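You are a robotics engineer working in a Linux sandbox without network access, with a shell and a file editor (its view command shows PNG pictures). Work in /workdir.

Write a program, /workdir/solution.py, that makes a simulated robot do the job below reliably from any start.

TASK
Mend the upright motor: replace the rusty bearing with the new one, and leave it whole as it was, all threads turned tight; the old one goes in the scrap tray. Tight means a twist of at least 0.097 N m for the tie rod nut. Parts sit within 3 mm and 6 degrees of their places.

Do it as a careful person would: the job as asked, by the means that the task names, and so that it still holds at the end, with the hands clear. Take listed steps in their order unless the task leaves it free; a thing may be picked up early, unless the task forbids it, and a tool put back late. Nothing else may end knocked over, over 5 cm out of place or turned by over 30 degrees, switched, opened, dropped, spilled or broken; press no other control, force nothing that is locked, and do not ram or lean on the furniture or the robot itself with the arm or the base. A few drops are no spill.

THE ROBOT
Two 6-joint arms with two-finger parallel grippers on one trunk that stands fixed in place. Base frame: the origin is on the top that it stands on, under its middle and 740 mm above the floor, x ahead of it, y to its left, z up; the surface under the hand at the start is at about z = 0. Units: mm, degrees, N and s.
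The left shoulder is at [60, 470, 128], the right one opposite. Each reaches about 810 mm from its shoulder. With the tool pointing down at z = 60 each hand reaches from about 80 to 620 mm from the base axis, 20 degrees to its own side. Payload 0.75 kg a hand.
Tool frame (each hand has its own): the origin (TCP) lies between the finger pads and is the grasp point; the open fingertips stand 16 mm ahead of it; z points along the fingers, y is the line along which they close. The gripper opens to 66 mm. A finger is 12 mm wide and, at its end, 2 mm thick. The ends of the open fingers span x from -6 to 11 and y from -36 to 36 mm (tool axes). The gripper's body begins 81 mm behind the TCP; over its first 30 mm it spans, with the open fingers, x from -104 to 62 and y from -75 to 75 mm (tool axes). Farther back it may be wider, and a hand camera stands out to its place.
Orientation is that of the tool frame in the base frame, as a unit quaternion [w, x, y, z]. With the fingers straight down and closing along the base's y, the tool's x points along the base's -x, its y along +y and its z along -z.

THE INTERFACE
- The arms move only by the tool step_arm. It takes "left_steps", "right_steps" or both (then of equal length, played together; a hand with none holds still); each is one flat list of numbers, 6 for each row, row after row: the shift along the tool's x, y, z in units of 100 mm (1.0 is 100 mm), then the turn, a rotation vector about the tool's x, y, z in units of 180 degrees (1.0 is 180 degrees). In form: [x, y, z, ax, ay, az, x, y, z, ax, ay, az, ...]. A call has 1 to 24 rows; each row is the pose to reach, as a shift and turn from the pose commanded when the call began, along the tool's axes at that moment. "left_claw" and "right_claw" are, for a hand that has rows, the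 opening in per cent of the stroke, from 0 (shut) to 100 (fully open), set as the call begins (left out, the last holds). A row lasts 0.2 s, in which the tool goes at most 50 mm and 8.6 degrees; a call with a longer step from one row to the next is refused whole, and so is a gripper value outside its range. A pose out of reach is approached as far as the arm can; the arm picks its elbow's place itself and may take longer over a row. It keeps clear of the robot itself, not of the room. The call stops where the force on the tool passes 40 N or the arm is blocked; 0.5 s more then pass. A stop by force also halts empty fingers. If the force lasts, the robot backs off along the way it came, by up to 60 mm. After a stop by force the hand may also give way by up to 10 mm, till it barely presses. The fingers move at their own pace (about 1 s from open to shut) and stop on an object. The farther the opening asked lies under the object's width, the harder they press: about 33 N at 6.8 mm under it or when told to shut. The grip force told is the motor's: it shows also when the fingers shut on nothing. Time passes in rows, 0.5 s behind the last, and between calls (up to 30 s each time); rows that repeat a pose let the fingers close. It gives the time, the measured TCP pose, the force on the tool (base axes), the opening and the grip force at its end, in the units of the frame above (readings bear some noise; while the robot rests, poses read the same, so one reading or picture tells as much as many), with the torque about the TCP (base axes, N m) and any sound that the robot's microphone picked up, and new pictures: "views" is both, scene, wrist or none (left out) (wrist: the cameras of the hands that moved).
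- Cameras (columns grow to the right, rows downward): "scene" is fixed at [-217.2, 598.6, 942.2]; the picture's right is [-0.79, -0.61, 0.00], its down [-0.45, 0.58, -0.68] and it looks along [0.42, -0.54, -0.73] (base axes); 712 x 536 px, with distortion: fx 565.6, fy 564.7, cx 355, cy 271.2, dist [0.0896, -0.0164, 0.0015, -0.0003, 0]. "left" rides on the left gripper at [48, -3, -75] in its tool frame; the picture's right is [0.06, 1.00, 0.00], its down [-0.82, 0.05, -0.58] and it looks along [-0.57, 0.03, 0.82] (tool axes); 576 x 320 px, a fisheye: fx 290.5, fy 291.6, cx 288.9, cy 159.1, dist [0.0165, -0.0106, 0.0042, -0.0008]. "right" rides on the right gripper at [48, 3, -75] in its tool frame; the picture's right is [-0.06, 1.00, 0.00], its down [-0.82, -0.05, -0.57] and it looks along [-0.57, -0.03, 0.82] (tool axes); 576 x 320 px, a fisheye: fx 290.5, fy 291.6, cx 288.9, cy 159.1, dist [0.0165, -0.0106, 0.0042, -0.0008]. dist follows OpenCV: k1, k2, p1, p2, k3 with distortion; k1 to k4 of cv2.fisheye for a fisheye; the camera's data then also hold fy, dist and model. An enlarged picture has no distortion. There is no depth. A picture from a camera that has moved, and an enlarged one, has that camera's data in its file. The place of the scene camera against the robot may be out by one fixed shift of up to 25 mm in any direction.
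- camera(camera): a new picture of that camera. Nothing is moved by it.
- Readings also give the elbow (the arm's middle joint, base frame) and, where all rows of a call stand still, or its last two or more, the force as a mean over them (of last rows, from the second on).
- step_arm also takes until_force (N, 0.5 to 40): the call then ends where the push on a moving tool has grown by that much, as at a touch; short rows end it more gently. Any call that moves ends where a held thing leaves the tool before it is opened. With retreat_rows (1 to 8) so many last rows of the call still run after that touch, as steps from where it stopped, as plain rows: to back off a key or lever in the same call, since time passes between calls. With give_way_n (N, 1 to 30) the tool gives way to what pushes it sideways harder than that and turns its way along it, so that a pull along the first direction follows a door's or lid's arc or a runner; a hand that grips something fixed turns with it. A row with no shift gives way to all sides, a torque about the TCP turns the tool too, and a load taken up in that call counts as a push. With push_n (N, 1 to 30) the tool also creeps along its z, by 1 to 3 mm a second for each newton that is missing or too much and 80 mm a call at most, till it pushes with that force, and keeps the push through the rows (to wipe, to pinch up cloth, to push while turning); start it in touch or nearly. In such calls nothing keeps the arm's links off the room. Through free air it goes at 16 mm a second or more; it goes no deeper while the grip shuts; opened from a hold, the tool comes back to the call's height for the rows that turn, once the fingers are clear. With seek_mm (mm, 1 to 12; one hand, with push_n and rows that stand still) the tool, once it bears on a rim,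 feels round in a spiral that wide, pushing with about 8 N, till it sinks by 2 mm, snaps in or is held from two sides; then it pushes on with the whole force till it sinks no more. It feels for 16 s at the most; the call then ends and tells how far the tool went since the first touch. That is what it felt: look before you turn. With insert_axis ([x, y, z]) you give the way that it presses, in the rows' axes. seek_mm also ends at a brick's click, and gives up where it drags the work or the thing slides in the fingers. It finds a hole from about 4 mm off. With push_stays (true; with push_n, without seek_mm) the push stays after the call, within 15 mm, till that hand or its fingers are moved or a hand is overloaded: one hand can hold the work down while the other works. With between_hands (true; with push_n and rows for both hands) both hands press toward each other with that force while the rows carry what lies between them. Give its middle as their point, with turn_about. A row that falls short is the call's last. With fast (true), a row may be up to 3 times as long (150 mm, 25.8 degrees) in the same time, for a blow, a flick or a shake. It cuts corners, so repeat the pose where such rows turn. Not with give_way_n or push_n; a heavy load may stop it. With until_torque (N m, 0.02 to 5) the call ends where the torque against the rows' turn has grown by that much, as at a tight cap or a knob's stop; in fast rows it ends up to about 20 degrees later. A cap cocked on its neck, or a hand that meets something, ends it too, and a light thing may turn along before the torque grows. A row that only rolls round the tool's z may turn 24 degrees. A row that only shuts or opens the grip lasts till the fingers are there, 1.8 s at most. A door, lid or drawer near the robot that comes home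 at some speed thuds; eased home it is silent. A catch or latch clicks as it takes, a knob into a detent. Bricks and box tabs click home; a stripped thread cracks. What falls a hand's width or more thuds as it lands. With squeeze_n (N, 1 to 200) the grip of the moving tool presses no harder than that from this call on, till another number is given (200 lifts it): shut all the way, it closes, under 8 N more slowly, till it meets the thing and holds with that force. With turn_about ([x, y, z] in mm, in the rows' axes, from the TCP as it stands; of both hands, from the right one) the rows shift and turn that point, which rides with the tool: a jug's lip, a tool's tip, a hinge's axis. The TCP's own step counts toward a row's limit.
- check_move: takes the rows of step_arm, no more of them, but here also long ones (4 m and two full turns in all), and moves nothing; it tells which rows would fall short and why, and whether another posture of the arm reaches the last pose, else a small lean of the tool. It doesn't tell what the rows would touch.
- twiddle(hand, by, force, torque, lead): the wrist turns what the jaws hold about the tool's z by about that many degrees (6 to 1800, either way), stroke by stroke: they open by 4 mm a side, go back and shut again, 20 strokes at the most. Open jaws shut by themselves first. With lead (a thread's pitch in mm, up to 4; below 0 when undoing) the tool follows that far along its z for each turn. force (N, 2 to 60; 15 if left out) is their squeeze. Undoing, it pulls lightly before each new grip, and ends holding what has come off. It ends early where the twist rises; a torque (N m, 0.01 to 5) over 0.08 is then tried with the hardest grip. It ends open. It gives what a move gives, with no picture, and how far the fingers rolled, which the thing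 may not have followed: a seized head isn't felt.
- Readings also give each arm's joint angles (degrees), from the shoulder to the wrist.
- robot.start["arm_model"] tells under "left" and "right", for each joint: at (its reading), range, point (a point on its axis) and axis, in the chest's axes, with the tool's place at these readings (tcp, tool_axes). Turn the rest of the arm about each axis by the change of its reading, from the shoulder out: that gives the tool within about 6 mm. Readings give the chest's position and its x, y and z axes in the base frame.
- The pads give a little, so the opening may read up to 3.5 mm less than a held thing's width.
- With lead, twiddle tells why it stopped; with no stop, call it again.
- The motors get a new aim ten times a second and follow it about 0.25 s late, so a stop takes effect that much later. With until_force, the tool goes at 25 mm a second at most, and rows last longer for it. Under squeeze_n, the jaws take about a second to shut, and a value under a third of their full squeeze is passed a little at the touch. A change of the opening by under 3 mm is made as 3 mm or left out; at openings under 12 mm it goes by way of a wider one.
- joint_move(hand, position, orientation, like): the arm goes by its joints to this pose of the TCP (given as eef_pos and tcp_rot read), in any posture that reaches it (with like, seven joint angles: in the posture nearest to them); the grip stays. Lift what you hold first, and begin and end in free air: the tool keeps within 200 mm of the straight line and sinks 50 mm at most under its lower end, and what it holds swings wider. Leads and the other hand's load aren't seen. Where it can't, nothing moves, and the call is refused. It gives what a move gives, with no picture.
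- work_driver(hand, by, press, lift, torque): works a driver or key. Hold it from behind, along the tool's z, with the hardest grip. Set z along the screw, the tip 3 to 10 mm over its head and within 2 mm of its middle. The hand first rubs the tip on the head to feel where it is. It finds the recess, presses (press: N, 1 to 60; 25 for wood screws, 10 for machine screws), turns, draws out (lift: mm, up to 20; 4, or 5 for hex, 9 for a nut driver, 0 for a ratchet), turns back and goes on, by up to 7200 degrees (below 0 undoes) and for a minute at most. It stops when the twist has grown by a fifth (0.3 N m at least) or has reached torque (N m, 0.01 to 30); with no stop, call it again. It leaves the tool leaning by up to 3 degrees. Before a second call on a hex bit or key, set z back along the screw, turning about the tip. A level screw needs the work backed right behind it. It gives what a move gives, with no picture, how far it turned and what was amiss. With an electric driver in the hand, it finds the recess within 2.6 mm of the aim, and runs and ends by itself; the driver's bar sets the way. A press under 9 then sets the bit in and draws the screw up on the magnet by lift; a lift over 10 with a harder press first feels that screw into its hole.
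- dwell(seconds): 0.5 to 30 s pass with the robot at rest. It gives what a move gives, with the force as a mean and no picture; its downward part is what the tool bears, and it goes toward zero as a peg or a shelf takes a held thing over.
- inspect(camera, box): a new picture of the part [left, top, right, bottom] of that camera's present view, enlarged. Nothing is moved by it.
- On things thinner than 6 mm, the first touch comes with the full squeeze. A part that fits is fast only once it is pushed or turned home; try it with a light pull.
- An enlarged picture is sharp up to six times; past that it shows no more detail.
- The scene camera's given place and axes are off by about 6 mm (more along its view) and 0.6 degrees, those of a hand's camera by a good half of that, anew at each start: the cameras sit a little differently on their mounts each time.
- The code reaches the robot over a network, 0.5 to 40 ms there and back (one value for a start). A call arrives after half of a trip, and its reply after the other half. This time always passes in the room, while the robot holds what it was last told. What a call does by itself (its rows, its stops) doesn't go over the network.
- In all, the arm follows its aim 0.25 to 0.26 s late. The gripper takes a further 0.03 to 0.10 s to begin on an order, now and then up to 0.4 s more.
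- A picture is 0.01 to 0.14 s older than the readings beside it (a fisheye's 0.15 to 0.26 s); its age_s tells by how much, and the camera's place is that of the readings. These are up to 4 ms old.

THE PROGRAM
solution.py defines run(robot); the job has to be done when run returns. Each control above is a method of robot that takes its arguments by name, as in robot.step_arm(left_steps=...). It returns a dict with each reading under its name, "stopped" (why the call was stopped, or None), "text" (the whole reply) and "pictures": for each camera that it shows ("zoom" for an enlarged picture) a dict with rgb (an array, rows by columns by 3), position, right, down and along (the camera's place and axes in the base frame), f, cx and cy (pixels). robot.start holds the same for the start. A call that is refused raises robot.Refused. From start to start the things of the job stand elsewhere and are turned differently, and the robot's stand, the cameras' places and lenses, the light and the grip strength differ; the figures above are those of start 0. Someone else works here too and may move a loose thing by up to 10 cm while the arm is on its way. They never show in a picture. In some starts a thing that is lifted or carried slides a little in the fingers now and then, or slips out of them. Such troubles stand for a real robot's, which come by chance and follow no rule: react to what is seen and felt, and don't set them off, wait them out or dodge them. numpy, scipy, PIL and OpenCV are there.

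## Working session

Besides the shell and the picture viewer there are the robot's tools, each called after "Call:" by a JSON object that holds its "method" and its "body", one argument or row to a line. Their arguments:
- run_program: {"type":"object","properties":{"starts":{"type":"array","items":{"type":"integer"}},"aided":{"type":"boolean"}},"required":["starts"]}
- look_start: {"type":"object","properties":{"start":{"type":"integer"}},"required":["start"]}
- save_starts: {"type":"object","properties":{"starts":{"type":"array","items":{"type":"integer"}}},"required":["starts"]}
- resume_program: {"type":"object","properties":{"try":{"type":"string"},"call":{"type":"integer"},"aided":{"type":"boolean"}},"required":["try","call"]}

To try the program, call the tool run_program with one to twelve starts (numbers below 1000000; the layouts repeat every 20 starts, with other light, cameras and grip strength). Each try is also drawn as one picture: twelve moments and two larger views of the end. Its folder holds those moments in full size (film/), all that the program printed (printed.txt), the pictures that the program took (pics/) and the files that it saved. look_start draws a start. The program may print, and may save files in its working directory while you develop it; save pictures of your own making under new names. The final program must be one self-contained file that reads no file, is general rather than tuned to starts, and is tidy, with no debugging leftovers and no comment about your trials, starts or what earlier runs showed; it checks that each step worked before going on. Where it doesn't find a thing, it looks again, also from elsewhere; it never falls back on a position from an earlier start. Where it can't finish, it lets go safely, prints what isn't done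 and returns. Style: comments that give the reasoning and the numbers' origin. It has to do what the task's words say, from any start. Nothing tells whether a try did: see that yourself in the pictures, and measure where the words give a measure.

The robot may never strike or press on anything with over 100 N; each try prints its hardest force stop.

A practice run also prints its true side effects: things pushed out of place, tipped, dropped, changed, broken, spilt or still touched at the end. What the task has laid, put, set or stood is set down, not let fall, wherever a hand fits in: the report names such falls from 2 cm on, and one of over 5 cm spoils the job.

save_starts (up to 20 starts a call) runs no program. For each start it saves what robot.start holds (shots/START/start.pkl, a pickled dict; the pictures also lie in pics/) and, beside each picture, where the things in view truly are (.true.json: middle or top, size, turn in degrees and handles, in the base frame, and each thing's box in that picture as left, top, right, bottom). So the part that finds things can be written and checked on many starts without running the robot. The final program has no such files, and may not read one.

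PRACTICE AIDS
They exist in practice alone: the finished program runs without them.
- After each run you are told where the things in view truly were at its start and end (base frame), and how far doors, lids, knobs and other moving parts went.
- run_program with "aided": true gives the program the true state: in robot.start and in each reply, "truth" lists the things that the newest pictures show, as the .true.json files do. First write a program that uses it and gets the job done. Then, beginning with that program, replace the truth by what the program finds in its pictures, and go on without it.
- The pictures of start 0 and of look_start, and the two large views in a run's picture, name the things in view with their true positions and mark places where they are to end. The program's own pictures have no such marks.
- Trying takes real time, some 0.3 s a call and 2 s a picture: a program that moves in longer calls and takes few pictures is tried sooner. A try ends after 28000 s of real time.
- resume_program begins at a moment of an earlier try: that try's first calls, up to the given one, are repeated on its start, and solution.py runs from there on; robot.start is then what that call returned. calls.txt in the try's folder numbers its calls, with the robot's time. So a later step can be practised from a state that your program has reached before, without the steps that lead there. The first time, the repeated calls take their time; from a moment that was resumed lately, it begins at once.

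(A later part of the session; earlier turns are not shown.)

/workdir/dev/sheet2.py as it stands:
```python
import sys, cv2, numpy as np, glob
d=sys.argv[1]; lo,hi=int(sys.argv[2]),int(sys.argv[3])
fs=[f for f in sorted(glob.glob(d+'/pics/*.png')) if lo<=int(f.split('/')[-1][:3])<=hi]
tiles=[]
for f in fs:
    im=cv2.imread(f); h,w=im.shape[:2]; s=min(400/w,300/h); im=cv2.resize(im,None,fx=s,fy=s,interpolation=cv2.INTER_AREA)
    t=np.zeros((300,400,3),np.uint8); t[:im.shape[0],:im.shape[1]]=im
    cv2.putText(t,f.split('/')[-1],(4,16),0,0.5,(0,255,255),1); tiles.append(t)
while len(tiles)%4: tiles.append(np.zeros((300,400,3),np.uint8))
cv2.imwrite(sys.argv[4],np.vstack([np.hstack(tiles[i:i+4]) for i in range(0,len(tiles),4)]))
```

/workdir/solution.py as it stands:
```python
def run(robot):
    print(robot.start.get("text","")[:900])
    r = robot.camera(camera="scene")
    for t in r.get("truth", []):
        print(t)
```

```bash
cd /workdir; cp /tmp/final_041.py solution.py; cat src/50_bench*
```

```text
# ---------------------------------------------------------------- the things on the bench

class Solid:
    """Room that something takes: an upright prism, a rectangle grown by a radius.

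    Unless it is single, it also stands mirrored in the x and y axes.
    """

    def __init__(self, top, radius=0.0, half=(0, 0), at=(0, 0), single=False):
        self.top, self.radius, self.half, self.at, self.single = top, radius, half, at, single

    def distance(self, P):
        xy = P[..., :2] if self.single else np.abs(P[..., :2])
        side = norm((np.abs(xy - self.at) - self.half).clip(0)) - self.radius
        end = np.maximum(P[..., 2] - self.top, -P[..., 2])
        return np.hypot(side.clip(0), end.clip(0)) + np.maximum(side, end).clip(None, 0)


class Thing:
    """Something that the cameras have to find. Its pose is None until they have."""

    rings = {}  # height: radii of the circles by which a first search knows it
    period = 360  # it looks the same after a turn by so much; 0 if it is round
    doubt = (2, 2, 2, 1, 1)  # in the place that a first search gives: mm, then degrees of tilt

    def __init__(self, name):
        self.name, self.pose = name, None
        self.last = None  # its last pose, while it is missing

    def likeness(self, view, level, xs, ys):
        return np.mean([view.rings(level + z, radii, xs, ys) for z, radii in self.rings.items()], 0)

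    def distance(self, P):
        P = (self.pose or self.last).local(P)
        return np.min([solid.distance(P) for solid in self.solids], 0)

    def candidates(self, view, low, high, level=0.0):
        """Places within a rectangle where the picture looks like this thing, best first."""
        step = self.radius ** 0.5 / 3.3  # 0.8 mm for a nut, 3 mm for the motor
        xs, ys = (np.arange(low[i], high[i], step) for i in (0, 1))
        score = self.likeness(view, level, xs, ys).astype(np.float32)
        size = int(self.radius / step) * 2 + 1
        i, j = np.nonzero((score > 0.15) & (score == cv2.dilate(score, np.ones((size, size)))))
        return [np.array([xs[j[k]], ys[i[k]], level]) for k in np.argsort(-score[i, j])]

    def match(self, view, guess, doubt, turns=None):
        """The best fit to a close-up, from a rough pose and the turns that it might have."""
        if turns is None:
            turns = np.arange(0, min(self.period, 180) or 1, self.yaw_step)
        spread = [*doubt, self.yaw_step / 2.5 if self.period else 0]
        middle = guess.at(self.height / 2 * UP)
        fits = [Match(view, self.shape, pose, middle, spread).search().refine()
                for pose in around(guess, turns)]
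        return max(fits, key=lambda fit: fit.score)

    def match_found(self, view, place):
        """The best fit at a place that a search has given. What has fallen may lie askew."""
        fit = self.match(view, Pose(place), self.doubt)
        if self.last is None or self.last.p[2] < 10:
            return fit
        doubt = [self.radius ** 0.5] * 2 + [8, 7, 7]
        best = max((self.match(view, Pose(place, turn(tilt)), doubt)
                    for tilt in (0 * X, *20 * radial(np.arange(0, 360, 60)))),
                   key=lambda other: other.support)
        # Seen edge-on, it would show few edges and fit anywhere. So it is scored on as many as
        # it shows when upright, less the tenth that is gained just by the wider choice.
        best.score = 0.9 * best.support / len(self.shape.seen_from(view.camera.p - place)[0])
        return best if best.score > fit.score else fit

    def is_it(self, fit):
        return fit.score > GOOD

    def bounds(self, place):
        """The middle and radius of a close-up of it."""
        return place + self.height / 2 * UP, 1.25 * self.radius + 7

    def lose(self, last):
        self.pose, self.last = None, last

    def place_at(self, pose):
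        """Takes a seen pose; of the turns that look alike, the one nearest to the last counts."""
        off = pose.yaw - (self.pose or self.last or pose).yaw
        pose, = around(pose, [wrap(off, self.period or 1e-6) - off])
        if pose.tilt < 5:  # no more than a match's error
            pose = upright(flat(pose.p, max(pose.p[2], 0)), pose.yaw)
        self.pose, self.last = pose, None


class Motor(Thing):
    rings = {48: [84], 135: [55], 152: [22.5]}
    radius, height, yaw_step = 120.0, 153.0, 15
    doubt = (7.5, 7.5, 10, 3, 3)  # no camera has been set right yet when it is searched for
    solids = [Solid(10, half=(84, 84)), Solid(15, 6.6, at=(73.1, 73.1)),  # plate and its bolts
              Solid(49, 84), Solid(54.5, 6.6, at=(52.1, 52.1)),  # flange and its bolts
              Solid(123, 63), Solid(114, half=(25, 26), at=(-65, 0), single=True),  # body, box
              Solid(125, 10, (0, 68)), Solid(ROD_TOP, 4, at=(0, 68)), Solid(SHAFT_TOP, 8)]
    housing = housing_shape()
    shape = Shape(housing, shield_shape(SHIELD_SEAT))


class Tray(Thing):
    radius, height, period, yaw_step = 86.0, TRAY_RIM, 180, 20
    doubt = (16, 16, 2, 1, 1)  # the red patch is off its middle where a part of it is hidden
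    solids = [Solid(TRAY_FLOOR, half=TRAY_HALF)] + [
        Solid(TRAY_RIM, 3, (TRAY_HALF - 3) * along, (TRAY_HALF - 3) * along[::-1])
        for along in np.eye(2)]
    shape = tray_shape()

    def likeness(self, view, level, xs, ys):
        """It is the only large red thing."""
        image, shown = view.plan(level + TRAY_RIM / 2, xs, ys)
        red = shown & (image[..., 0] > 1.6 * image[..., 1:].max(2) + 10)
        return cv2.GaussianBlur(red.astype(np.float32), (0, 0), 35 / (xs[1] - xs[0]))


# How far a grip may lean: to push a part on to the motor without its swivelling, and just to
# carry it, before the hand meets the bench.
GENTLE, STEEP = 24, 48


class Part(Thing):
    """A thing that is taken in the hand. `seat` is its place in the motor's frame."""

    tips = 3.0  # the fingertips come down to this far above its foot
    pad = 3.0  # its axis lies here along the tool's x: 3 is the middle of the fingertips
    sides = {0: 0.0}  # the ways round to grip it, where that makes a difference, with their costs

    def __init__(self, name, seat):
        super().__init__(name)
        self.seat = Pose(seat)

    @property
    def alike(self):
        """Turns about its axis that make no difference to the hand or to the motor."""
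        return np.arange(0, 360, self.period or 15)

    def grip(self, lean, side=0):
        """Its pose in the tool's frame, for a tool that leans about the line it closes along."""
        a = np.radians(lean)  # the lower corner of the 10 mm wide fingertip keeps its height
        touch = (self.tips + 4 * np.cos(a) + 5 * abs(np.sin(a))) * UP
        return Pose((self.pad, 0, TIP - 4)) @ Pose(touch, downward(side, lean)).inverse()

    def grips(self, steepest=GENTLE):
        """Grips with their costs. Leaning forward gives the camera too flat a view."""
        return [((lean / (18 if lean > 0 else 25)) ** 2 + price, self.grip(lean, side))
                for lean in range(-steepest, steepest + 1, 4) for side, price in self.sides.items()]

    def hooks(self):
        """Like grips, but with the shut fingertips set on top of it, and the hand at any roll."""
        hooks = []
        # Friction alone won't drag a bearing, so the tips dip into its bore: best near the middle.
        for short, lean, roll in product((2, 5), range(20, 57, 3), ANY_WAY):
            R = downward(0, lean) @ turn(roll * UP)
            corner = np.abs(R[2, :2]) @ (5, 1.6)  # the tips' lowest corner is so far under them
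            tips = Pose((-short, 0, self.height + corner), R)
            hooks.append(((lean / 50) ** 2 + short / 3, Pose((3, 0, TIP)) @ tips.inverse()))
        return hooks

    def held_in(self, width):
        """The pads give by up to 3.5 mm, and a nut is 2 mm wider across its corners."""
        return self.width - 4 < width < self.width + 2

    def outline(self):
        """Points round it, in its own frame."""
        e = radial(np.arange(0, 360, 30.0))
        return np.vstack([flat(s.at, z) + (s.radius + np.abs(e[:, :2]) @ s.half)[:, None] * e
                          for s in self.solids for z in (0, s.top)])


class Nut(Part):
    rings = {11: [4.6, 6.5]}
    radius, height, period, yaw_step = 7.5, 11.0, 60, 20
    solids, shape = [Solid(11, 7.5)], nut_shape()
    width, opening = 13.0, 26.0
    pad = 0.0  # on the wrist's axis, so that a roll turns it in place
    entry, rest = ROD_TOP, THREAD_START  # its foot's height where it meets the motor, and stops


class Bearing(Part):
    rings = {11: [8, 10.4, 14.8, 17]}
    radius, height, period, yaw_step = 17.5, 11.0, 0, 1
    solids, shape = [Solid(11, 17.5)], bearing_shape()
    width, opening = 35.0, 52.0
    entry, rest = SHAFT_TOP, BEARING_SEAT

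    def __init__(self, name, rusty):
        super().__init__(name, BEARING_SEAT * UP)
        self.rusty = rusty

    def is_it(self, fit):
        """Rust shows 1.3 to 1.6 times as much red as green, steel about as much of each."""
        face = np.multiply.outer((9.4, 12.6, 16), radial(np.arange(0, 360, 15))) + self.height * UP
        red, green, _ = np.median(fit.view.colours(fit.view.project(fit.pose.at(face))), (0, 1))
        return super().is_it(fit) and (red > 1.2 * green) == self.rusty


class Shield(Part):
    rings = {10: [55], 27: [22.5]}
    radius, height, period, yaw_step = 78.0, 28.0, 180, 15
    doubt = (5, 5, 2, 1, 1)
    solids, shape = [Solid(13, 56), Solid(28, 23.5), Solid(11, 10, (0, 68))], shield_shape()
    width, opening = 47.0, 66.0
    tips = 13.5  # by the hub, between the ribs
    alike = np.zeros(1)  # it goes back the way round that it was
    sides = {side: abs(wrap(side, 180)) / 90 for side in range(0, 360, 60)}  # best, both lugs show
    entry, rest = ROD_TOP, SHIELD_SEAT


SPARE = 4.0 * UP  # a part that has slid up in the fingers is let go by up to so much too high
BACK = Pose(-45 * UP)  # drawn back by so much from a grip, the camera sees the whole part
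HOVER = 45.0  # lifted by so much, a part is well clear of the tray's rim, or of the rods
TIGHTEST = 0.35  # of the room that the hand should have, it needs this share at least


@lru_cache
def hand_points(opening):
    """Points on the hand in the tool's frame, and the room that each of them should have."""
    points = []
    for z in (16, 9, 2, -6, -16, -28, -40, -54, -70):  # the fingers are wedges
        x0, x1, y0, y1 = (np.interp(-z, (-16, 16, 40, 54, 70), edge) for edge in (
            (-2, -13, -22, -28, -20), (9, 15, 20, 28, 20), (0, 3, 5, 6, 6), (2, 16, 25, 27, 27)))
        points += [(x, side * (opening / 2 + y), z) for x in np.linspace(x0, x1, 3)
                   for y in (y0, y1) for side in (-1, 1)]
    points += [(x, y, z) for x in (-18, 0, 18) for y in range(-76, 77, 19) for z in (-72, -101)]
    points += [(x, y, z) for y in (-21, 0, 21) for x, z in  # the rail; a bracket on its back
               ((-38, -85), (-63, -110), (-82, -103), (-101, -94), (-115, -122), (-94, -131))]
    points += [(x, y, z) for y in (-11, 11) for x, z in ((52, -72), (62, -84), (52, -95))]  # camera
    points = np.array(points, float)
    return points, np.interp(-points[:, 2], (-TIP, 72), (1.5, 18))


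class Bench:
    """All that stands on the bench, and the search for tool poses and ways that keep clear."""

    LOW, HIGH = (-50, -520), (520, 520)  # the part of its top that the arms can reach
    # The robot's own fixed parts: the mast's foot, clamp and leaning pole, and the arms' feet.
    FIXED = [(Pose(), Solid(40, 51)), (Pose(), Solid(80, 38)),
             (Pose((0, 0, 50), turn(-19 * Y)), Solid(600, 24)),
             *((Pose((60, y, 0)), solid) for y in (-470, 470)
               for solid in (Solid(25, 112), Solid(180, 72)))]

    def __init__(self):
        self.motor, self.tray = Motor("motor"), Tray("scrap tray")
        self.nuts = [Nut(f"{name} nut", (0, y, NUT_SEAT))
                     for name, y in zip(("first", "second"), RODS)]
        self.shield = Shield("end shield", SHIELD_SEAT * UP)
        self.old, self.new = Bearing("rusty bearing", True), Bearing("new bearing", False)
        self.things = [self.motor, self.tray, *self.nuts, self.shield, self.old, self.new]
        self.clutter = []  # points of the top where something unknown was seen
        self.spots = {}  # the places on it that are kept for parts

    def seat(self, part, z=None):
        """A part's pose on the motor: in its seat, or with its foot at z above that."""
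        seat = self.motor.pose @ part.seat
        return seat if z is None else Pose(flat(seat.p, z), seat.R)

    def mounted(self, part):
        """Whether a part is on its rods or shaft."""
        if part.pose is None or not isinstance(part, Part):
            return False
        off, z = norm((part.pose.p - self.seat(part).p)[:2]), part.pose.p[2]
        return off < 4 and part.rest - 9 < z < part.entry and part.pose.tilt < 5

    def on_motor(self, pose):
        return pose.p[2] > 100 and norm((pose.p - self.motor.pose.p)[:2]) < 100

    def distance(self, P, but=None):
        """From each point to the nearest thing, or to where a missing one was; not to the top."""
        return np.min([solid.distance(pose.local(P)) for pose, solid in self.FIXED]
                      + [thing.distance(P) for thing in self.things
                         if (thing.pose or thing.last) and thing is not but], 0)

    def hides(self, point, eye, but):
        """Whether a known thing lies at a point, or between it and the eye."""
        ray = point + np.outer(np.arange(0, 300, 3.0), unit(eye - point))
        return self.distance(ray, but).min() < 1

    def motor_shape(self):
        """The motor as it stands now."""
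        if self.mounted(self.shield):
            return self.motor.shape
        bearings = [bearing_shape(b.pose.p[2]) for b in (self.old, self.new) if self.mounted(b)]
        return Shape(self.motor.housing, inside_shape(), *bearings)

    def clearance(self, arm, q, opening, but=None, more=0.0):
        """Least ratio of the room there is to the room wanted, over the hand and the forearm."""
        tool, (points, wanted) = arm.tool_at(q), hand_points(round(opening))
        if more and arm.load:
            load = arm.held.at(arm.load.outline())
            points, wanted = np.vstack([points, load]), np.r_[wanted, np.zeros(len(load))]
        wrist, elbow = tool.at(arm.WRIST), arm.chain(q)[2][2]
        links = np.vstack([np.linspace(tool.at(-130 * UP), wrist, 3), np.linspace(wrist, elbow, 8)])
        P = np.vstack([tool.at(points), links])
        room = np.minimum(self.distance(P, but), P[:, 2]) - np.r_[0 * wanted, [40] * len(links)]
        return (room / (np.r_[wanted, [20] * len(links)] + more)).min()

    @staticmethod
    def overreach(tool):
        """How far the hand reaches into the back of the bench, where the leaflet's easel stands.

        That is 265 mm high and leans away by half of its height.
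        """
        x, _, z = tool.at(hand_points(66)[0]).T
        return beyond((x - z / 2)[z < 280].max(initial=0), 245)

    def strain(self, arm, tool, opening, but, bound=np.inf):
        """The cost of a tool pose; infinite if it is out of reach, too tight or over a bound."""
        q, margin = arm.joints_for(tool), 1.0 if opening else 0.25  # a hook is the last resort
        # Corrections need some swing too; and near the shoulder the arm is in its own way.
        if q is None or q[0] > arm.limits[0, 1] - 0.7 * margin or min(
                norm((p - arm.shoulder)[:2]) for p in (tool.p, tool.at(arm.WRIST))) < 200:
            return np.inf
        # Away from a stretched elbow, a sharp wrist, the joints' ends and the leaflet.
        cost = ((beyond(45, q[2]) / 15) ** 2 + (beyond(q[4], 100) / 12) ** 2
                + (beyond(q[0], 73) / 4) ** 2 + (q[5] / 300) ** 2
                + (beyond(abs(q[5]), 150) / 15) ** 2 + (q[3] / 80) ** 2
                + (self.overreach(tool) / 30) ** 2)
        ratio = self.clearance(arm, q, opening, but) if cost < bound else 0.0
        return cost + 6 * beyond(1, ratio) if ratio > TIGHTEST * margin else np.inf

    def stance(self, arm, held, poses, opening, but=None, rise=0.0):
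        """Of these poses for a held frame, the easiest to take: its cost and the tool's pose.

        From there the hand must be able to draw back, and to go straight up by `rise`.
        """
        least, best = np.inf, None
        for pose in poses:
            tool = pose @ held.inverse()
            cost = norm(pose.p - poses[0].p) / 10  # of several places, the first is the best
            cost += self.strain(arm, tool, opening, but, least - cost)
            if cost < least and arm.joints_for(tool.moved(rise * UP)) is not None:
                back = arm.joints_for(tool @ BACK)
                if back is not None and self.clearance(arm, back, opening, but) > TIGHTEST:
                    least, best = cost, tool
        return least, best

    def plan(self, arms, grips, stops, opening, but=None, rise=0.0):
        """The arm and grip that serve all stops best. Each stop is a list of poses to choose from.

        Returns their cost and, if there is a way, the arm, the grip and the tool's poses.
        """
        best, least = None, np.inf
        for price, held in sorted(grips, key=by_cost):
            for k, arm in enumerate(arms):
                cost, tools = price + 0.3 * k, []  # the first arm is preferred
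                for poses in stops:
                    if cost < least:
                        extra, tool = self.stance(arm, held, poses, opening, but, rise)
                        cost, tools = cost + extra, tools + [tool]
                if cost < least:
                    best, least = (arm, held, tools), cost
        return least, best

    def slide(self, arms, arm, tool, part):
        """A short, clear way for a hooked part to where a grip gets at it, or None.

        It is a shift, and a turn that stands the hand up as it goes.
        """
        tips, upward = tool.at(TIP * UP), unit(np.cross(UP, tool.R[:, 2]))
        steps, best, least = np.linspace(0, 1, 9)[1:, None], None, np.inf
        for mm, yaw in product(range(30, 151, 20), ANY_WAY):
            by = mm * radial(yaw)
            path = part.pose.p + steps * by + 5 * UP
            if path[-1, 0] < 30 or self.distance(path, part).min() < part.radius + 5:
                continue  # too near the bench's front edge, or to some other thing
            cost, degrees = min(
                (np.mean([self.strain(arm, tool.nudged(x, tips), 0, part)
                          for x in steps * np.r_[by, degrees * upward]]) + mm / 100, degrees)
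                for degrees in (0, 10, 20))
            if cost < least:
                there = around(part.pose.moved(by), part.alike)
                cost += self.plan(arms, part.grips(STEEP), [there], part.opening, part, HOVER)[0]
            if cost < least:
                best, least = (by, degrees * upward), cost
        return best

    def route(self, arm, end, opening):
        """Joint angles that lead up, across and down to `end`, no higher than the way needs."""
        def rise(q, z):
            path, tool = [q], arm.tool_at(q)
            while tool.p[2] < z - 1:
                tool = tool.moved(min(40, z - tool.p[2]) * UP)
                inward = unit(flat(arm.shoulder - tool.p))
                for pull in (0, 15, 40, 80):  # a stretched arm has to draw in as it rises
                    q = arm.joints_for(tool.moved(pull * inward), path[-1])
                    if q is not None and q[2] > min(25, path[-1][2]) - 5:
                        path, tool = path + [q], tool.moved(pull * inward)
                        break
                else:
                    break
            return path

        def straight(a, b):
            """Turning the joints evenly would swing the hand out round the shoulder."""
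            path = arm.ramp(a, b, 20)
            places = np.linspace(arm.tool_at(a).p, arm.tool_at(b).p, len(path) + 1)[1:-1]
            pulled = [arm.joints_for(Pose(p, arm.tool_at(q).R), q) for p, q in zip(places, path)]
            return path[:-1] if any(q is None for q in pulled) else pulled

        best, lowest = (TIGHTEST - 0.05, None), max(arm.tool.p[2], arm.tool_at(end).p[2])
        for z in np.arange(lowest, max(lowest, 330) + 1, 25):
            up, down = rise(arm.q, z), rise(end, z)[::-1]
            across = straight(up[-1], down[0])
            ratio = min([self.clearance(arm, q, opening, more=12) for q in across]
                        + [1 - self.overreach(arm.tool_at(q)) / 200 for q in across]
                        + [self.clearance(arm, q, max(opening, arm.width)) for q in up[1:]]
                        + [self.clearance(arm, q, opening) for q in down])
            if ratio > best[0] + 0.05:
                # The corners are given twice: the arm lags, and would cut them.
                best = ratio, up[1:] + up[1:][-1:] + across + down[:-1][:1] + down
            if ratio >= 1:
                break
        return best[1]
```

View /workdir/runs/045_start64/film.png

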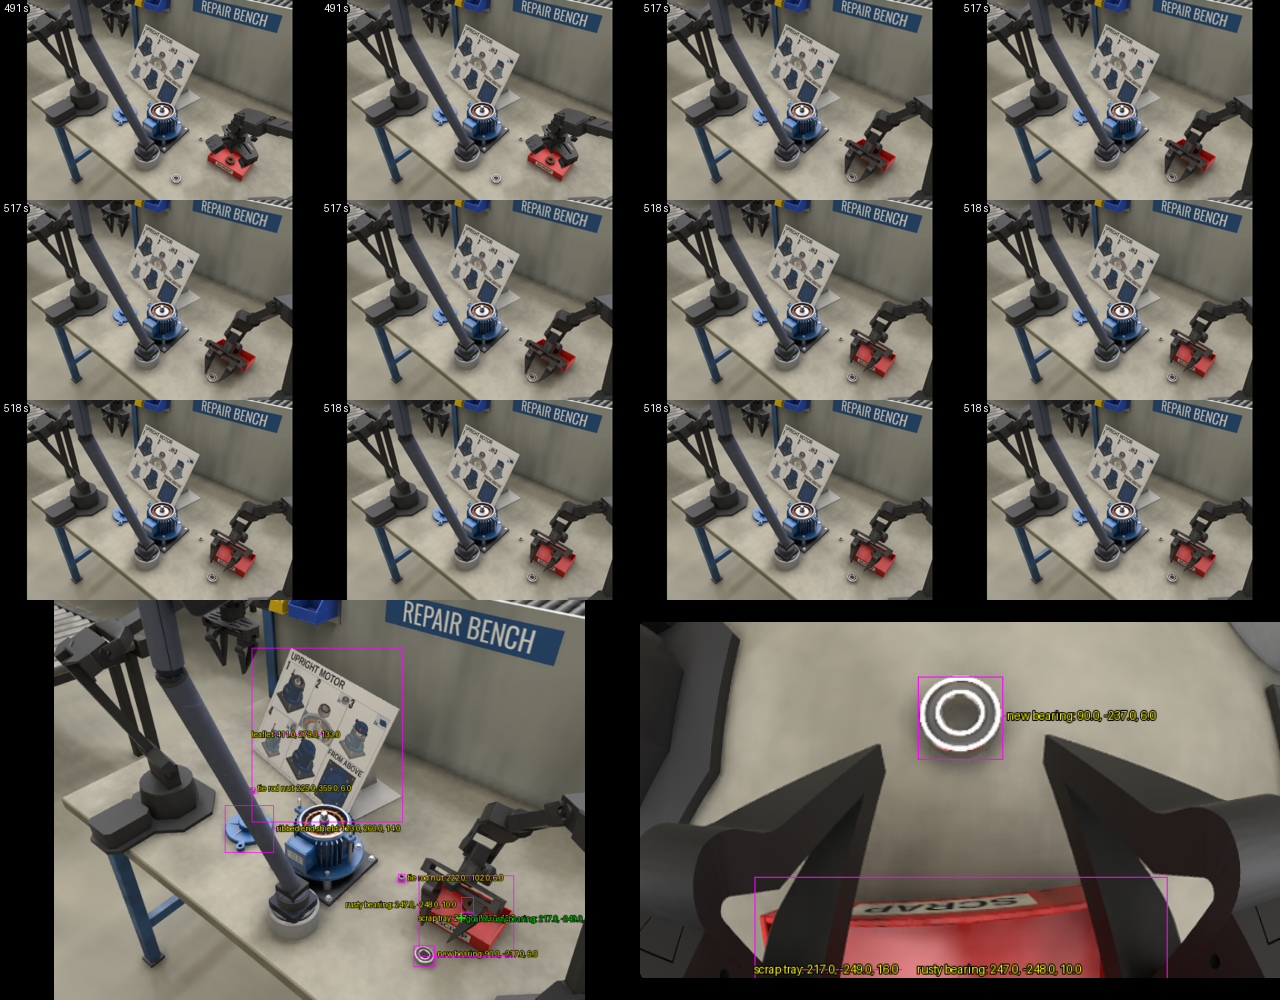

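```bash
cd /workdir; cat > solution.py <<'E'
def run(robot):
    print({k: robot.start[k] for k in ("right_eef_pos", "right_tcp_rot", "right_wrist_force")})
    r = robot.camera(camera="scene")
    r = robot.inspect(camera="scene", box=[440, 330, 640, 500])
E
```

```text
(no output)
```

Call:
{"method": "resume_program", "body": {
  "try": "runs/041_start64",
  "call": 321,
  "aided": true
}}

```text
start 64: the program ran to its end; ended at 511 s after 2 calls; force stops 0; side effects: rb bearing is still touched; picture: runs/046_start64/film.png
truly, at the start (base frame, mm): ribbed end shield middle [150.0, 50.0, 139.0], turned -90.0 degrees; new bearing middle [3.0, -141.0, 6.0], turned -80.0 degrees; tie rod nut middle [150.0, 118.0, 142.0], turned -90.0 degrees; tie rod nut middle [150.0, -18.0, 142.0], turned -90.0 degrees; scrap tray top [200.0, -250.0, 4.0], turned -90.0 degrees; scrap tray middle [200.0, -250.0, 16.0], turned -90.0 degrees; leaflet middle [411.0, 279.0, 133.0], turned -103.0 degrees
truly, at the end (base frame, mm): ribbed end shield middle [123.0, 260.0, 14.0], turned -150.0 degrees; new bearing middle [81.0, -241.0, 35.0], turned -80.0 degrees; tie rod nut middle [225.0, 359.0, 6.0], turned -105.0 degrees; tie rod nut middle [222.0, -102.0, 6.0], turned 150.0 degrees; rusty bearing middle [200.0, -249.0, 10.0], turned 15.0 degrees; scrap tray top [200.0, -250.0, 4.0], turned -90.0 degrees; scrap tray middle [200.0, -250.0, 16.0], turned -90.0 degrees; leaflet middle [411.0, 279.0, 133.0], turned -103.0 degrees
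{'right_eef_pos': [95.1, -249.4, 48.7], 'right_tcp_rot': [-0.353, -0.054, 0.934, -0.01], 'right_wrist_force': [0.2, 1.2, 2.6]}
```

Call:
{"method": "resume_program", "body": {
  "try": "runs/041_start64",
  "call": 327,
  "aided": true
}}

```text
start 64: the program ran to its end; ended at 517 s after 2 calls; force stops 1, the hardest at 40 N; side effects: none; picture: runs/047_start64/film.png
truly, at the start (base frame, mm): ribbed end shield middle [150.0, 50.0, 139.0], turned -90.0 degrees; new bearing middle [3.0, -141.0, 6.0], turned -80.0 degrees; tie rod nut middle [150.0, 118.0, 142.0], turned -90.0 degrees; tie rod nut middle [150.0, -18.0, 142.0], turned -90.0 degrees; scrap tray top [200.0, -250.0, 4.0], turned -90.0 degrees; scrap tray middle [200.0, -250.0, 16.0], turned -90.0 degrees; leaflet middle [411.0, 279.0, 133.0], turned -103.0 degrees
truly, at the end (base frame, mm): ribbed end shield middle [123.0, 260.0, 14.0], turned -150.0 degrees; new bearing middle [98.0, -233.0, 6.0], turned -83.0 degrees; tie rod nut middle [225.0, 359.0, 6.0], turned -105.0 degrees; tie rod nut middle [222.0, -102.0, 6.0], turned 150.0 degrees; rusty bearing middle [210.0, -249.0, 10.0], turned 15.0 degrees; scrap tray top [209.0, -249.0, 4.0], turned -90.0 degrees; scrap tray middle [209.0, -249.0, 16.0], turned -90.0 degrees; leaflet middle [411.0, 279.0, 133.0], turned -103.0 degrees
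{'right_eef_pos': [109.8, -241.1, 27.6], 'right_tcp_rot': [-0.347, -0.044, 0.937, 0.014], 'right_wrist_force': [0.7, 0.7, -5.0]}
```

```bash
cd /workdir; cp /tmp/final_041.py solution.py; cp -r src src_041; ls runs/041_start67/film; ls runs/041_start67/pics/*.png | wc -l; python3 dev/sheet2.py runs/041_start67 335 450 /tmp/s67.png
```

```text
00_0s.png
01_36s.png
02_77s.png
03_113s.png
04_165s.png
05_235s.png
06_367s.png
07_511s.png
08_664s.png
09_779s.png
10_912s.png
11_1034s.png
145
```

View /tmp/s67.png

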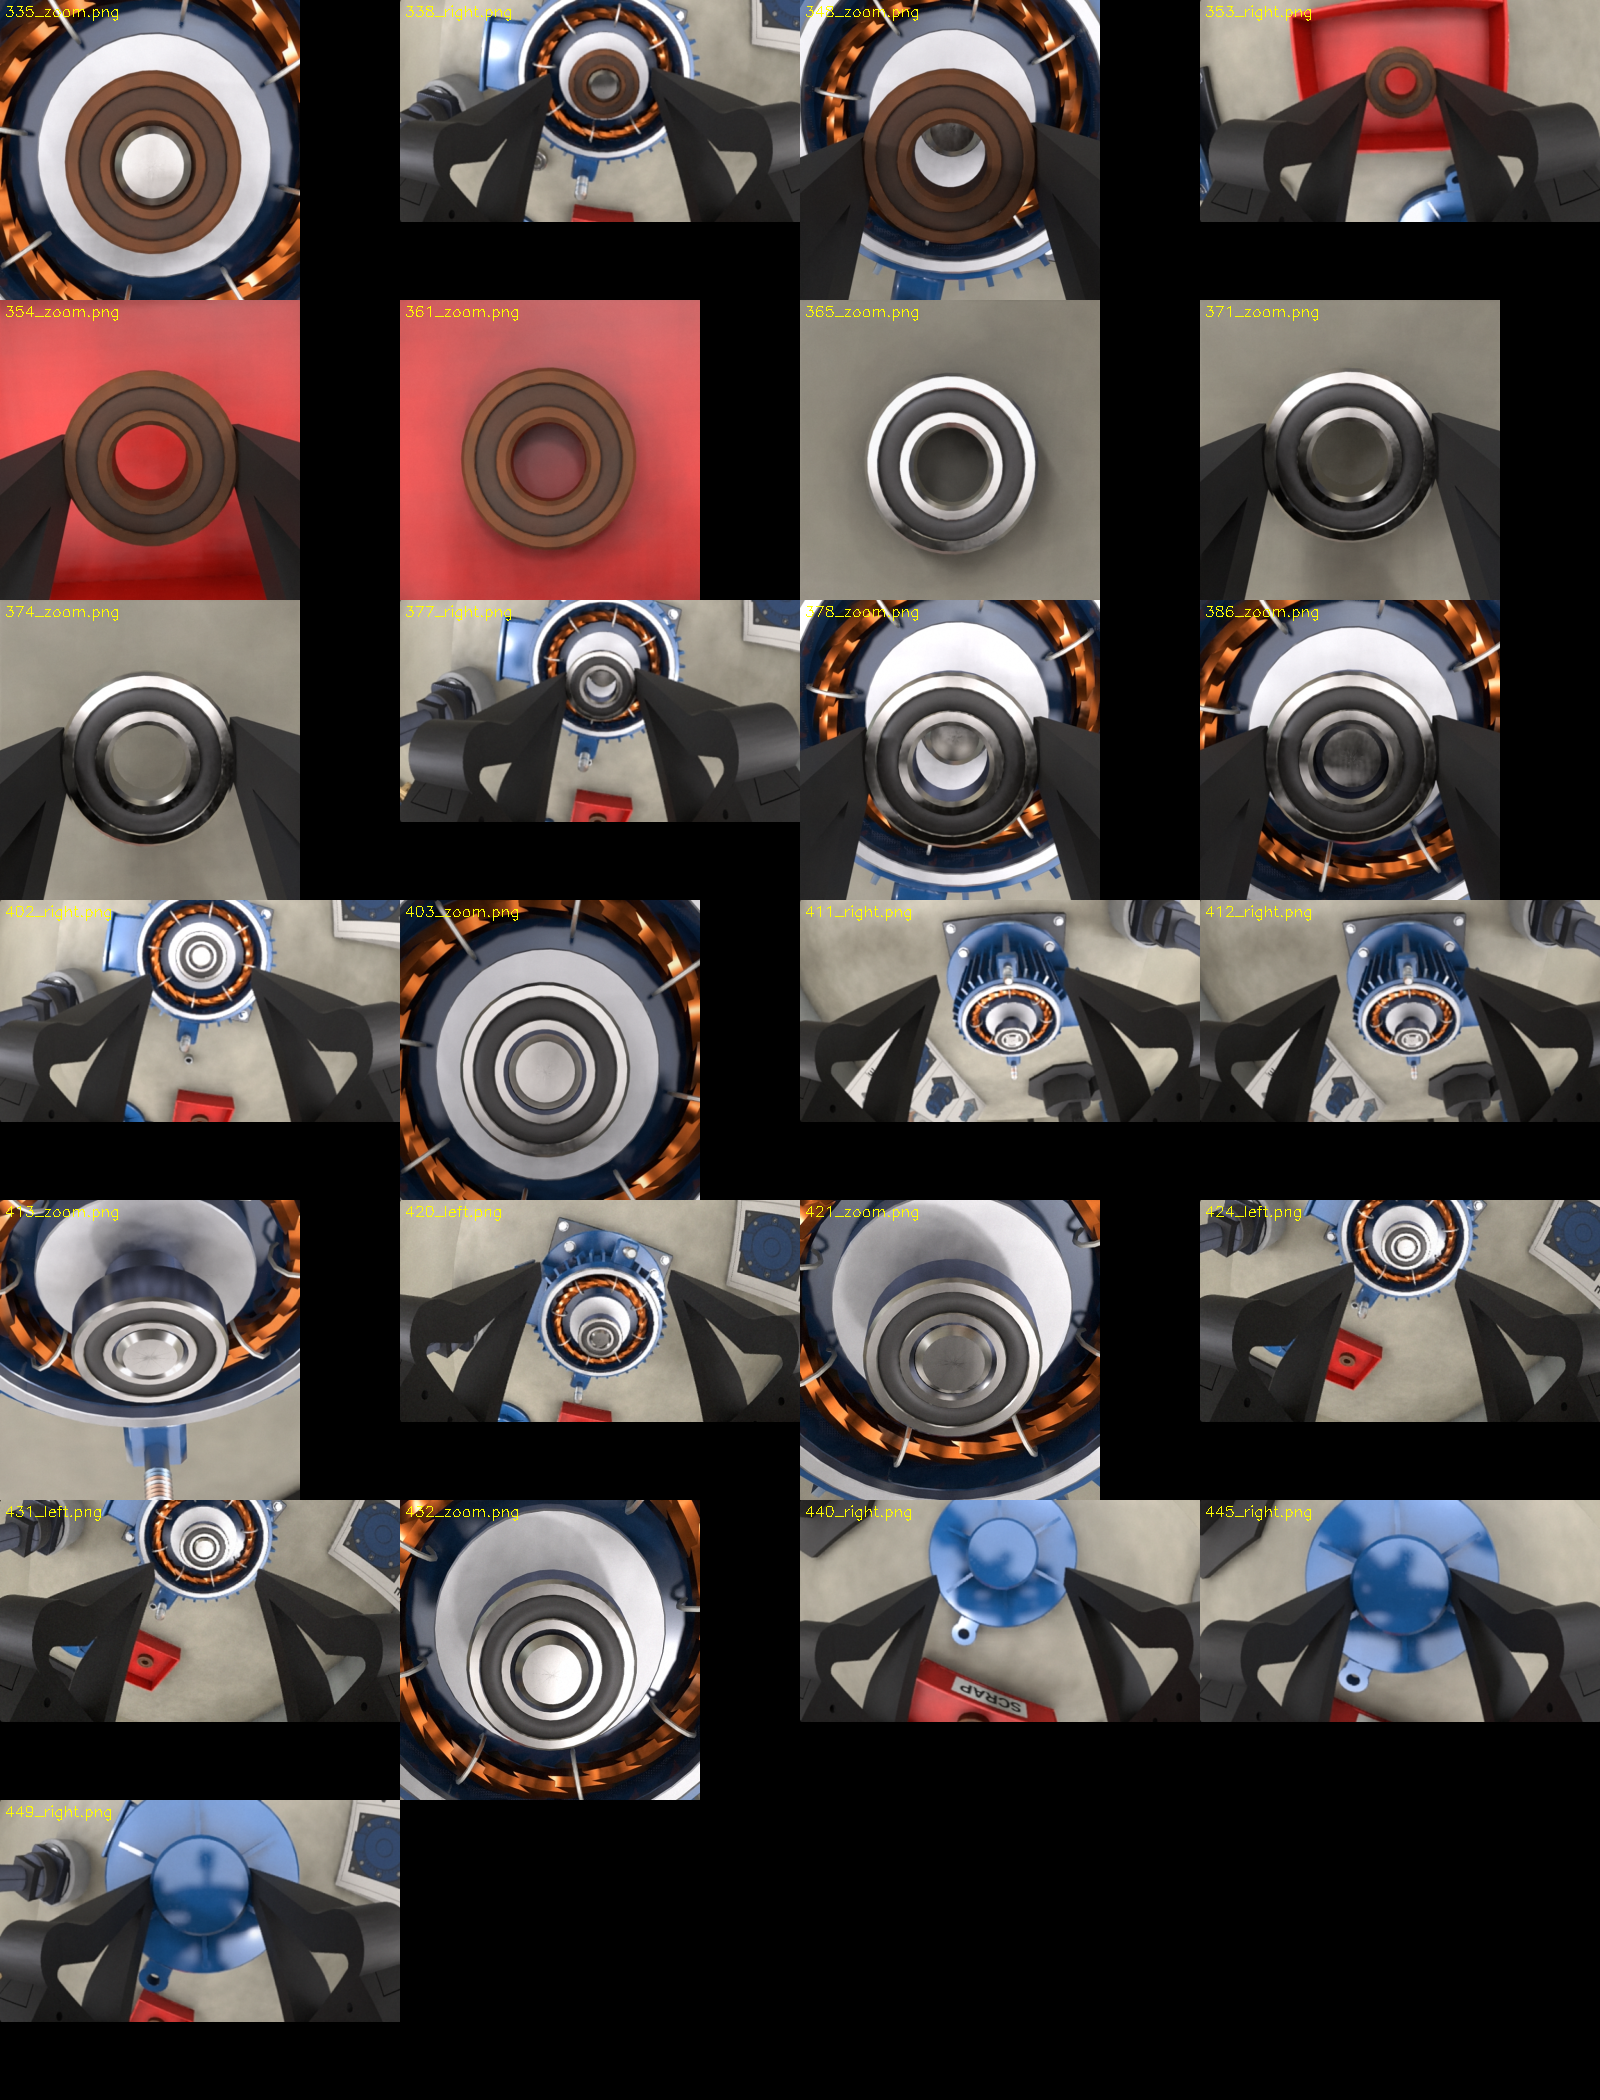

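```bash
cd /workdir; ls dev; cat src/30_vision*; cat runs/041_start67/pics/403_zoom.json
```

```text
__pycache__
ba.py
ba0.pkl
base.py
build.sh
common.py
d1.pkl
edit.py
fing.py
fing2.py
fit.py
handfit.py
harness.py
hk.py
hk2.py
ident.py
inject.py
lib.py
main.py
mos.py
opt.py
plansim.py
plot.py
poke.py
poke2.py
poke3.py
q.py
res8.pkl
scores.py
sheet2.py
src_old
stiff.py
stiff2.py
summ.sh
t1.py
t10.py
t11.py
t12.py
t13.py
t14.py
t2.py
t3.py
t4.py
t5.py
t6.py
t7.py
t8.py
t9.py
trace.py
tri.py
trk.py
vis.py


# ---------------------------------------------------------------- vision

class View:
    """A picture with its camera's pose and lens."""

    def __init__(self, picture, scale=1.0):
        self.rgb = cv2.resize(picture["rgb"], None, fx=scale, fy=scale,
                              interpolation=cv2.INTER_AREA)
        axes = np.array([picture["right"], picture["down"], picture["along"]]).T
        self.camera = Pose(picture["position"], Rotation.from_matrix(axes).as_matrix())
        self.f = scale * np.array([picture["f"], picture.get("fy", picture["f"])])
        self.middle = scale * (np.array([picture["cx"], picture["cy"]]) + 0.5) - 0.5
        self.model, self.dist = picture.get("model"), picture.get("dist")
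        self.image = cv2.GaussianBlur(self.rgb.astype(np.float32), (0, 0), 0.7)
        self.size = np.array(self.rgb.shape[1::-1])
        self.free = np.ones(self.rgb.shape[:2], np.uint8)  # 0 where the hand covers the picture
        self._edge_maps = None

    def pixels(self, P):
        """Pixels of points given in the camera's frame."""
        xy = P[..., :2] / np.maximum(P[..., 2:], 1.0)
        r2, k = (xy ** 2).sum(-1, keepdims=True) + 1e-12, self.dist
        if self.model == "fisheye":
            t = np.arctan(np.sqrt(r2))
            xy = xy / np.sqrt(r2) * t * np.polyval([*k[::-1], 1], t * t)
        elif self.model == "radial":
            xy = (xy * np.polyval([k[4], k[1], k[0], 1], r2) + r2 * [k[3], k[2]]
                  + 2 * xy * (xy * [k[3], k[2]]).sum(-1, keepdims=True))
        return xy * self.f + self.middle

    def project(self, P):
        return self.pixels(self.camera.local(P))

    def shows(self, uv):
        """Whether these pixels lie in the picture and are not covered by the hand."""
        i = np.clip(uv.round().astype(int), 0, self.size - 1)
        return ((uv > 3) & (uv < self.size - 4)).all(-1) & (self.free[i[..., 1], i[..., 0]] > 0)

    def cover(self, P, margin=3):
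        """Marks the convex outline of these points (camera frame) as covered."""
        outline = cv2.convexHull(self.pixels(P).round().astype(np.int32))
        cv2.fillConvexPoly(self.free, outline, 0)
        cv2.polylines(self.free, [outline], True, 0, 2 * margin + 1)

    def colours(self, uv):
        uv = uv.astype(np.float32)
        return cv2.remap(self.image, uv[..., 0], uv[..., 1], cv2.INTER_LINEAR,
                         borderMode=cv2.BORDER_REPLICATE)

    def plan(self, z, xs, ys):
        """The level z as if seen from straight above, on a grid; and where the picture shows it."""
        uv = self.project(np.stack(np.broadcast_arrays(xs[None], ys[:, None], z), -1))
        shown = self.shows(uv)
        uv = uv.astype(np.float32)
        step = np.median(norm(np.diff(uv, axis=1))[shown[:, 1:]]) if shown[:, 1:].any() else 1.0
        image = cv2.GaussianBlur(self.image, (0, 0), 0.4 * step)  # or a coarse grid would alias
        image = cv2.remap(image, uv[..., 0], uv[..., 1], cv2.INTER_LINEAR)
        return image, cv2.erode(shown.astype(np.uint8), np.ones((3, 3))) > 0

    def rings(self, z, radii, xs, ys):
        """How well (0 to 1) edges at height z form rings of these radii round each grid point.

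        Slopes are squared as complex numbers, so that bright on dark counts like dark on bright.
        """
        image, shown = self.plan(z, xs, ys)
        gx, gy = (cv2.Sobel(image, cv2.CV_32F, *k, scale=0.125) for k in ((1, 0), (0, 1)))
        slopes = ((gx + 1j * gy) ** 2).sum(2)
        slopes *= shown / (np.abs(slopes) + 8.0 ** 2)
        radii = np.array(radii) / (xs[1] - xs[0])
        span = np.arange(-int(radii.max()) - 2, int(radii.max()) + 3)
        spokes = span[None] + 1j * span[:, None]
        ring = np.exp(-(np.abs(spokes)[..., None] - radii) ** 2).sum(2)
        kernel = ring / ring.sum() * np.exp(2j * np.angle(spokes))
        return sum(cv2.filter2D(part(slopes).astype(np.float32), -1, part(kernel),
                                borderType=cv2.BORDER_CONSTANT) for part in (np.real, np.imag))

    def edges_across(self, uv, along, reach):
        """Steps in colour on short lines across the expected edges: offsets and strengths."""
        across = np.c_[-along[:, 1], along[:, 0]]
        steps = np.arange(-reach - 2, reach + 2.1, 0.5)
        line = uv[:, None] + steps[None, :, None] * across[:, None]
        a, b, c = (self.colours(line + d * along[:, None]) for d in (-1.5, 0, 1.5))
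        mean = (a + b + c) / 3
        slope = norm(mean[:, 2:] - mean[:, :-2])
        left, g, right = slope[:, :-2], slope[:, 1:-1], slope[:, 2:]
        # A true edge peaks, stands above the grain and runs the expected way.
        peak = (g > left) & (g >= right) & (g > 3) & (g > norm(a - c)[:, 2:-2] / 2)
        offset = steps[2:-2] + 0.25 * (left - right) / np.minimum(left - 2 * g + right, -1e-6)
        return across, np.where(peak, offset, 0), np.where(peak, g / (g + 12), 0)

    def edge_maps(self):
        """Edge strength in 12 directions, less its local mean so that clutter gains nothing."""
        if self._edge_maps is None:
            gx, gy = (cv2.Sobel(self.image, cv2.CV_32F, *k, scale=0.25) for k in ((1, 0), (0, 1)))
            total = np.sqrt((gx ** 2 + gy ** 2).sum(2)) + 1e-3
            self._edge_maps = []
            for c, s, _ in radial(np.arange(12) * 15.0).astype(np.float32):
                g = norm(gx * c + gy * s)
                e = g / (g + 20) * (g / total) ** 8
                self._edge_maps.append(cv2.GaussianBlur(e, (0, 0), 1.3)
                                       - cv2.GaussianBlur(e, (0, 0), 6))
        return np.array(self._edge_maps)


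class Match:
    """Fits a shape's edges to a picture, by moving the shape from a guessed pose.

    `spread` holds the doubt in the guess: mm along x, y, z, then degrees about them at `pivot`.
    """

    def __init__(self, view, shape, pose, pivot, spread):
        self.view, self.shape, self.pose = view, shape, pose
        self.pivot, self.spread = np.array(pivot, float), np.maximum(spread, 1e-4)
        self.moved = np.zeros(6)
        self.score = self.support = 0.0

    def linearise(self):
        """Pixels and directions of the visible edge points, and how they shift with the pose."""
        view = self.view
        P, T = self.shape.seen_from(self.pose.local(view.camera.p))
        P, T = self.pose.at(P), T @ self.pose.R.T
        keep = view.shows(view.project(P))
        P, T = P[keep], T[keep]
        uv = view.project(P)
        pushes = [X, Y, UP] + [np.cross(np.radians(e), P - self.pivot) for e in (X, Y, UP)]
        J = np.stack([view.project(P + 0.01 * d) - uv for d in pushes], -1) * 100
        return P, uv, unit(view.project(P + 0.1 * T) - uv), J

    def move(self, x):
        self.pose = self.pose.nudged(x, self.pivot)
        self.pivot = self.pivot + x[:3]
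        self.moved += x

    def search(self, reach=60):
        """Coarse search: patches of the shape are scored for every shift, then poses are drawn."""
        P, uv, along, J = self.linearise()
        if len(P) < 24:
            return self
        maps = np.pad(self.view.edge_maps(), ((0, 0), (reach, reach), (reach, reach)))
        bins = np.round(np.degrees(np.arctan2(along[:, 0], -along[:, 1])) / 15).astype(int) % 12
        count, size = min(24, len(P) // 6), 2 * reach + 1
        cv2.setRNGSeed(0)
        patch = cv2.kmeans(P.astype(np.float32), count, None, (3, 10, 0.1), 1,
                           cv2.KMEANS_PP_CENTERS)[1].ravel()
        scores = np.zeros((count, size, size), np.float32)
        for (x, y), b, k in zip(uv.round().astype(int), bins, patch):
            scores[k] += maps[b, y:y + size, x:x + size]
        J = np.array([J[patch == k].mean(0) for k in range(count)])
        stiffness = np.einsum("kij,kil->jl", J, J) / count
        rng = np.random.default_rng(0)
        draws = rng.normal(size=(40000, 6)) * self.spread
        for slack, keep, step in ((7, 400, 0.5), (5, 200, 0.3), (3, 100, 0.16), (1, 1, 0)):
            grown = np.array([cv2.dilate(s, np.ones((slack, slack))) for s in scores])
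            at = np.clip(np.tensordot(draws, J, (1, 2)).round().astype(int) + reach, 0, size - 1)
            total = grown[np.arange(count), at[..., 1], at[..., 0]].sum(1)
            best = draws[np.argsort(-total)[:keep]]
            if step:  # the next draws wander mostly where the picture changes least
                doubt = stiffness / (0.4 * slack) ** 2 + np.diag((self.spread * step) ** -2.0)
                noise = rng.normal(size=(20000, 6)) @ np.linalg.cholesky(np.linalg.inv(doubt)).T
                draws = np.vstack([best, np.repeat(best, 20000 // keep, 0) + noise])
        self.move(best[0])
        return self

    def refine(self, widths=(4, 3, 2, 1.5, 1, 0.8)):
        """Robust least squares on the nearest edges, trusting ever nearer ones (px)."""
        for width in widths:
            P, uv, along, J = self.linearise()
            if len(P) < 12:
                self.score = self.support = 0.0
                break
            across, offsets, strengths = self.view.edges_across(uv, along, 2 * width + 1.5)
            J, x, prior = (J * across[:, :, None]).sum(1), np.zeros(6), self.spread ** -2.0
            for _ in range(4):
                weights = strengths * np.exp(-0.5 * ((offsets - (J @ x)[:, None]) / width) ** 2)
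                r, w = offsets[np.arange(len(P)), weights.argmax(1)], weights.max(1)
                x = np.linalg.solve(J.T @ (J * w[:, None]) + np.diag(prior),
                                    J.T @ (w * r) - prior * self.moved)
            self.move(x)
            self.score, self.support = w.mean(), w.sum()
        return self


GOOD = 0.3  # a match scores 0.35 to 0.7 on its thing, by the sharpness, and under 0.2 elsewhere


def track(view, shape, guess, pivot, spread):
    """The best match near a guess. Unless that is clearly right, a wider search has its say."""
    near = Match(view, shape, guess, pivot, spread).search().refine()
    if near.score > 1.25 * GOOD:
        return near
    wide = Match(view, shape, guess, pivot, 3 * spread).search(180).refine()
    return wide if wide.score > 1.1 * near.score else near


class Eye:
    """A camera that gives its whole picture, or a close-up of a place."""

    def __init__(self, robot, name):
        self.robot, self.name = robot, name
        self.lens = View(robot.start["pictures"][name])
        self.camera = self.lens.camera

    def look(self, point=None, radius=np.inf):
        lens, local = self.lens, self.camera.local(UP if point is None else point)
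        half = max(lens.f[0] * radius / norm(local), lens.size[0] / 12)  # sharp up to six times
        if 2 * half > lens.size[1]:
            picture = self.robot.camera(camera=self.name)["pictures"][self.name]
        else:
            middle = np.clip(lens.pixels(local), half, lens.size - half)
            box = [int(v) for v in (*(middle - half), *(middle + half))]
            picture = self.robot.inspect(camera=self.name, box=box)["pictures"]["zoom"]
        # Past 8 px a millimetre, edges only get softer and the shapes' small errors larger.
        view = View(picture, min(1.0, 8 * norm(local) / picture["f"]))
        view.camera = self.camera
        return view
{"position": [200.2, 103.3, 285.5], "right": [0.97, 0.2429, 0.0101], "down": [0.2296, -0.9291, 0.2898], "along": [0.0798, -0.2788, -0.957], "f": 1281.5, "cx": 287.2, "cy": 664.0, "age_s": 0.199}
```

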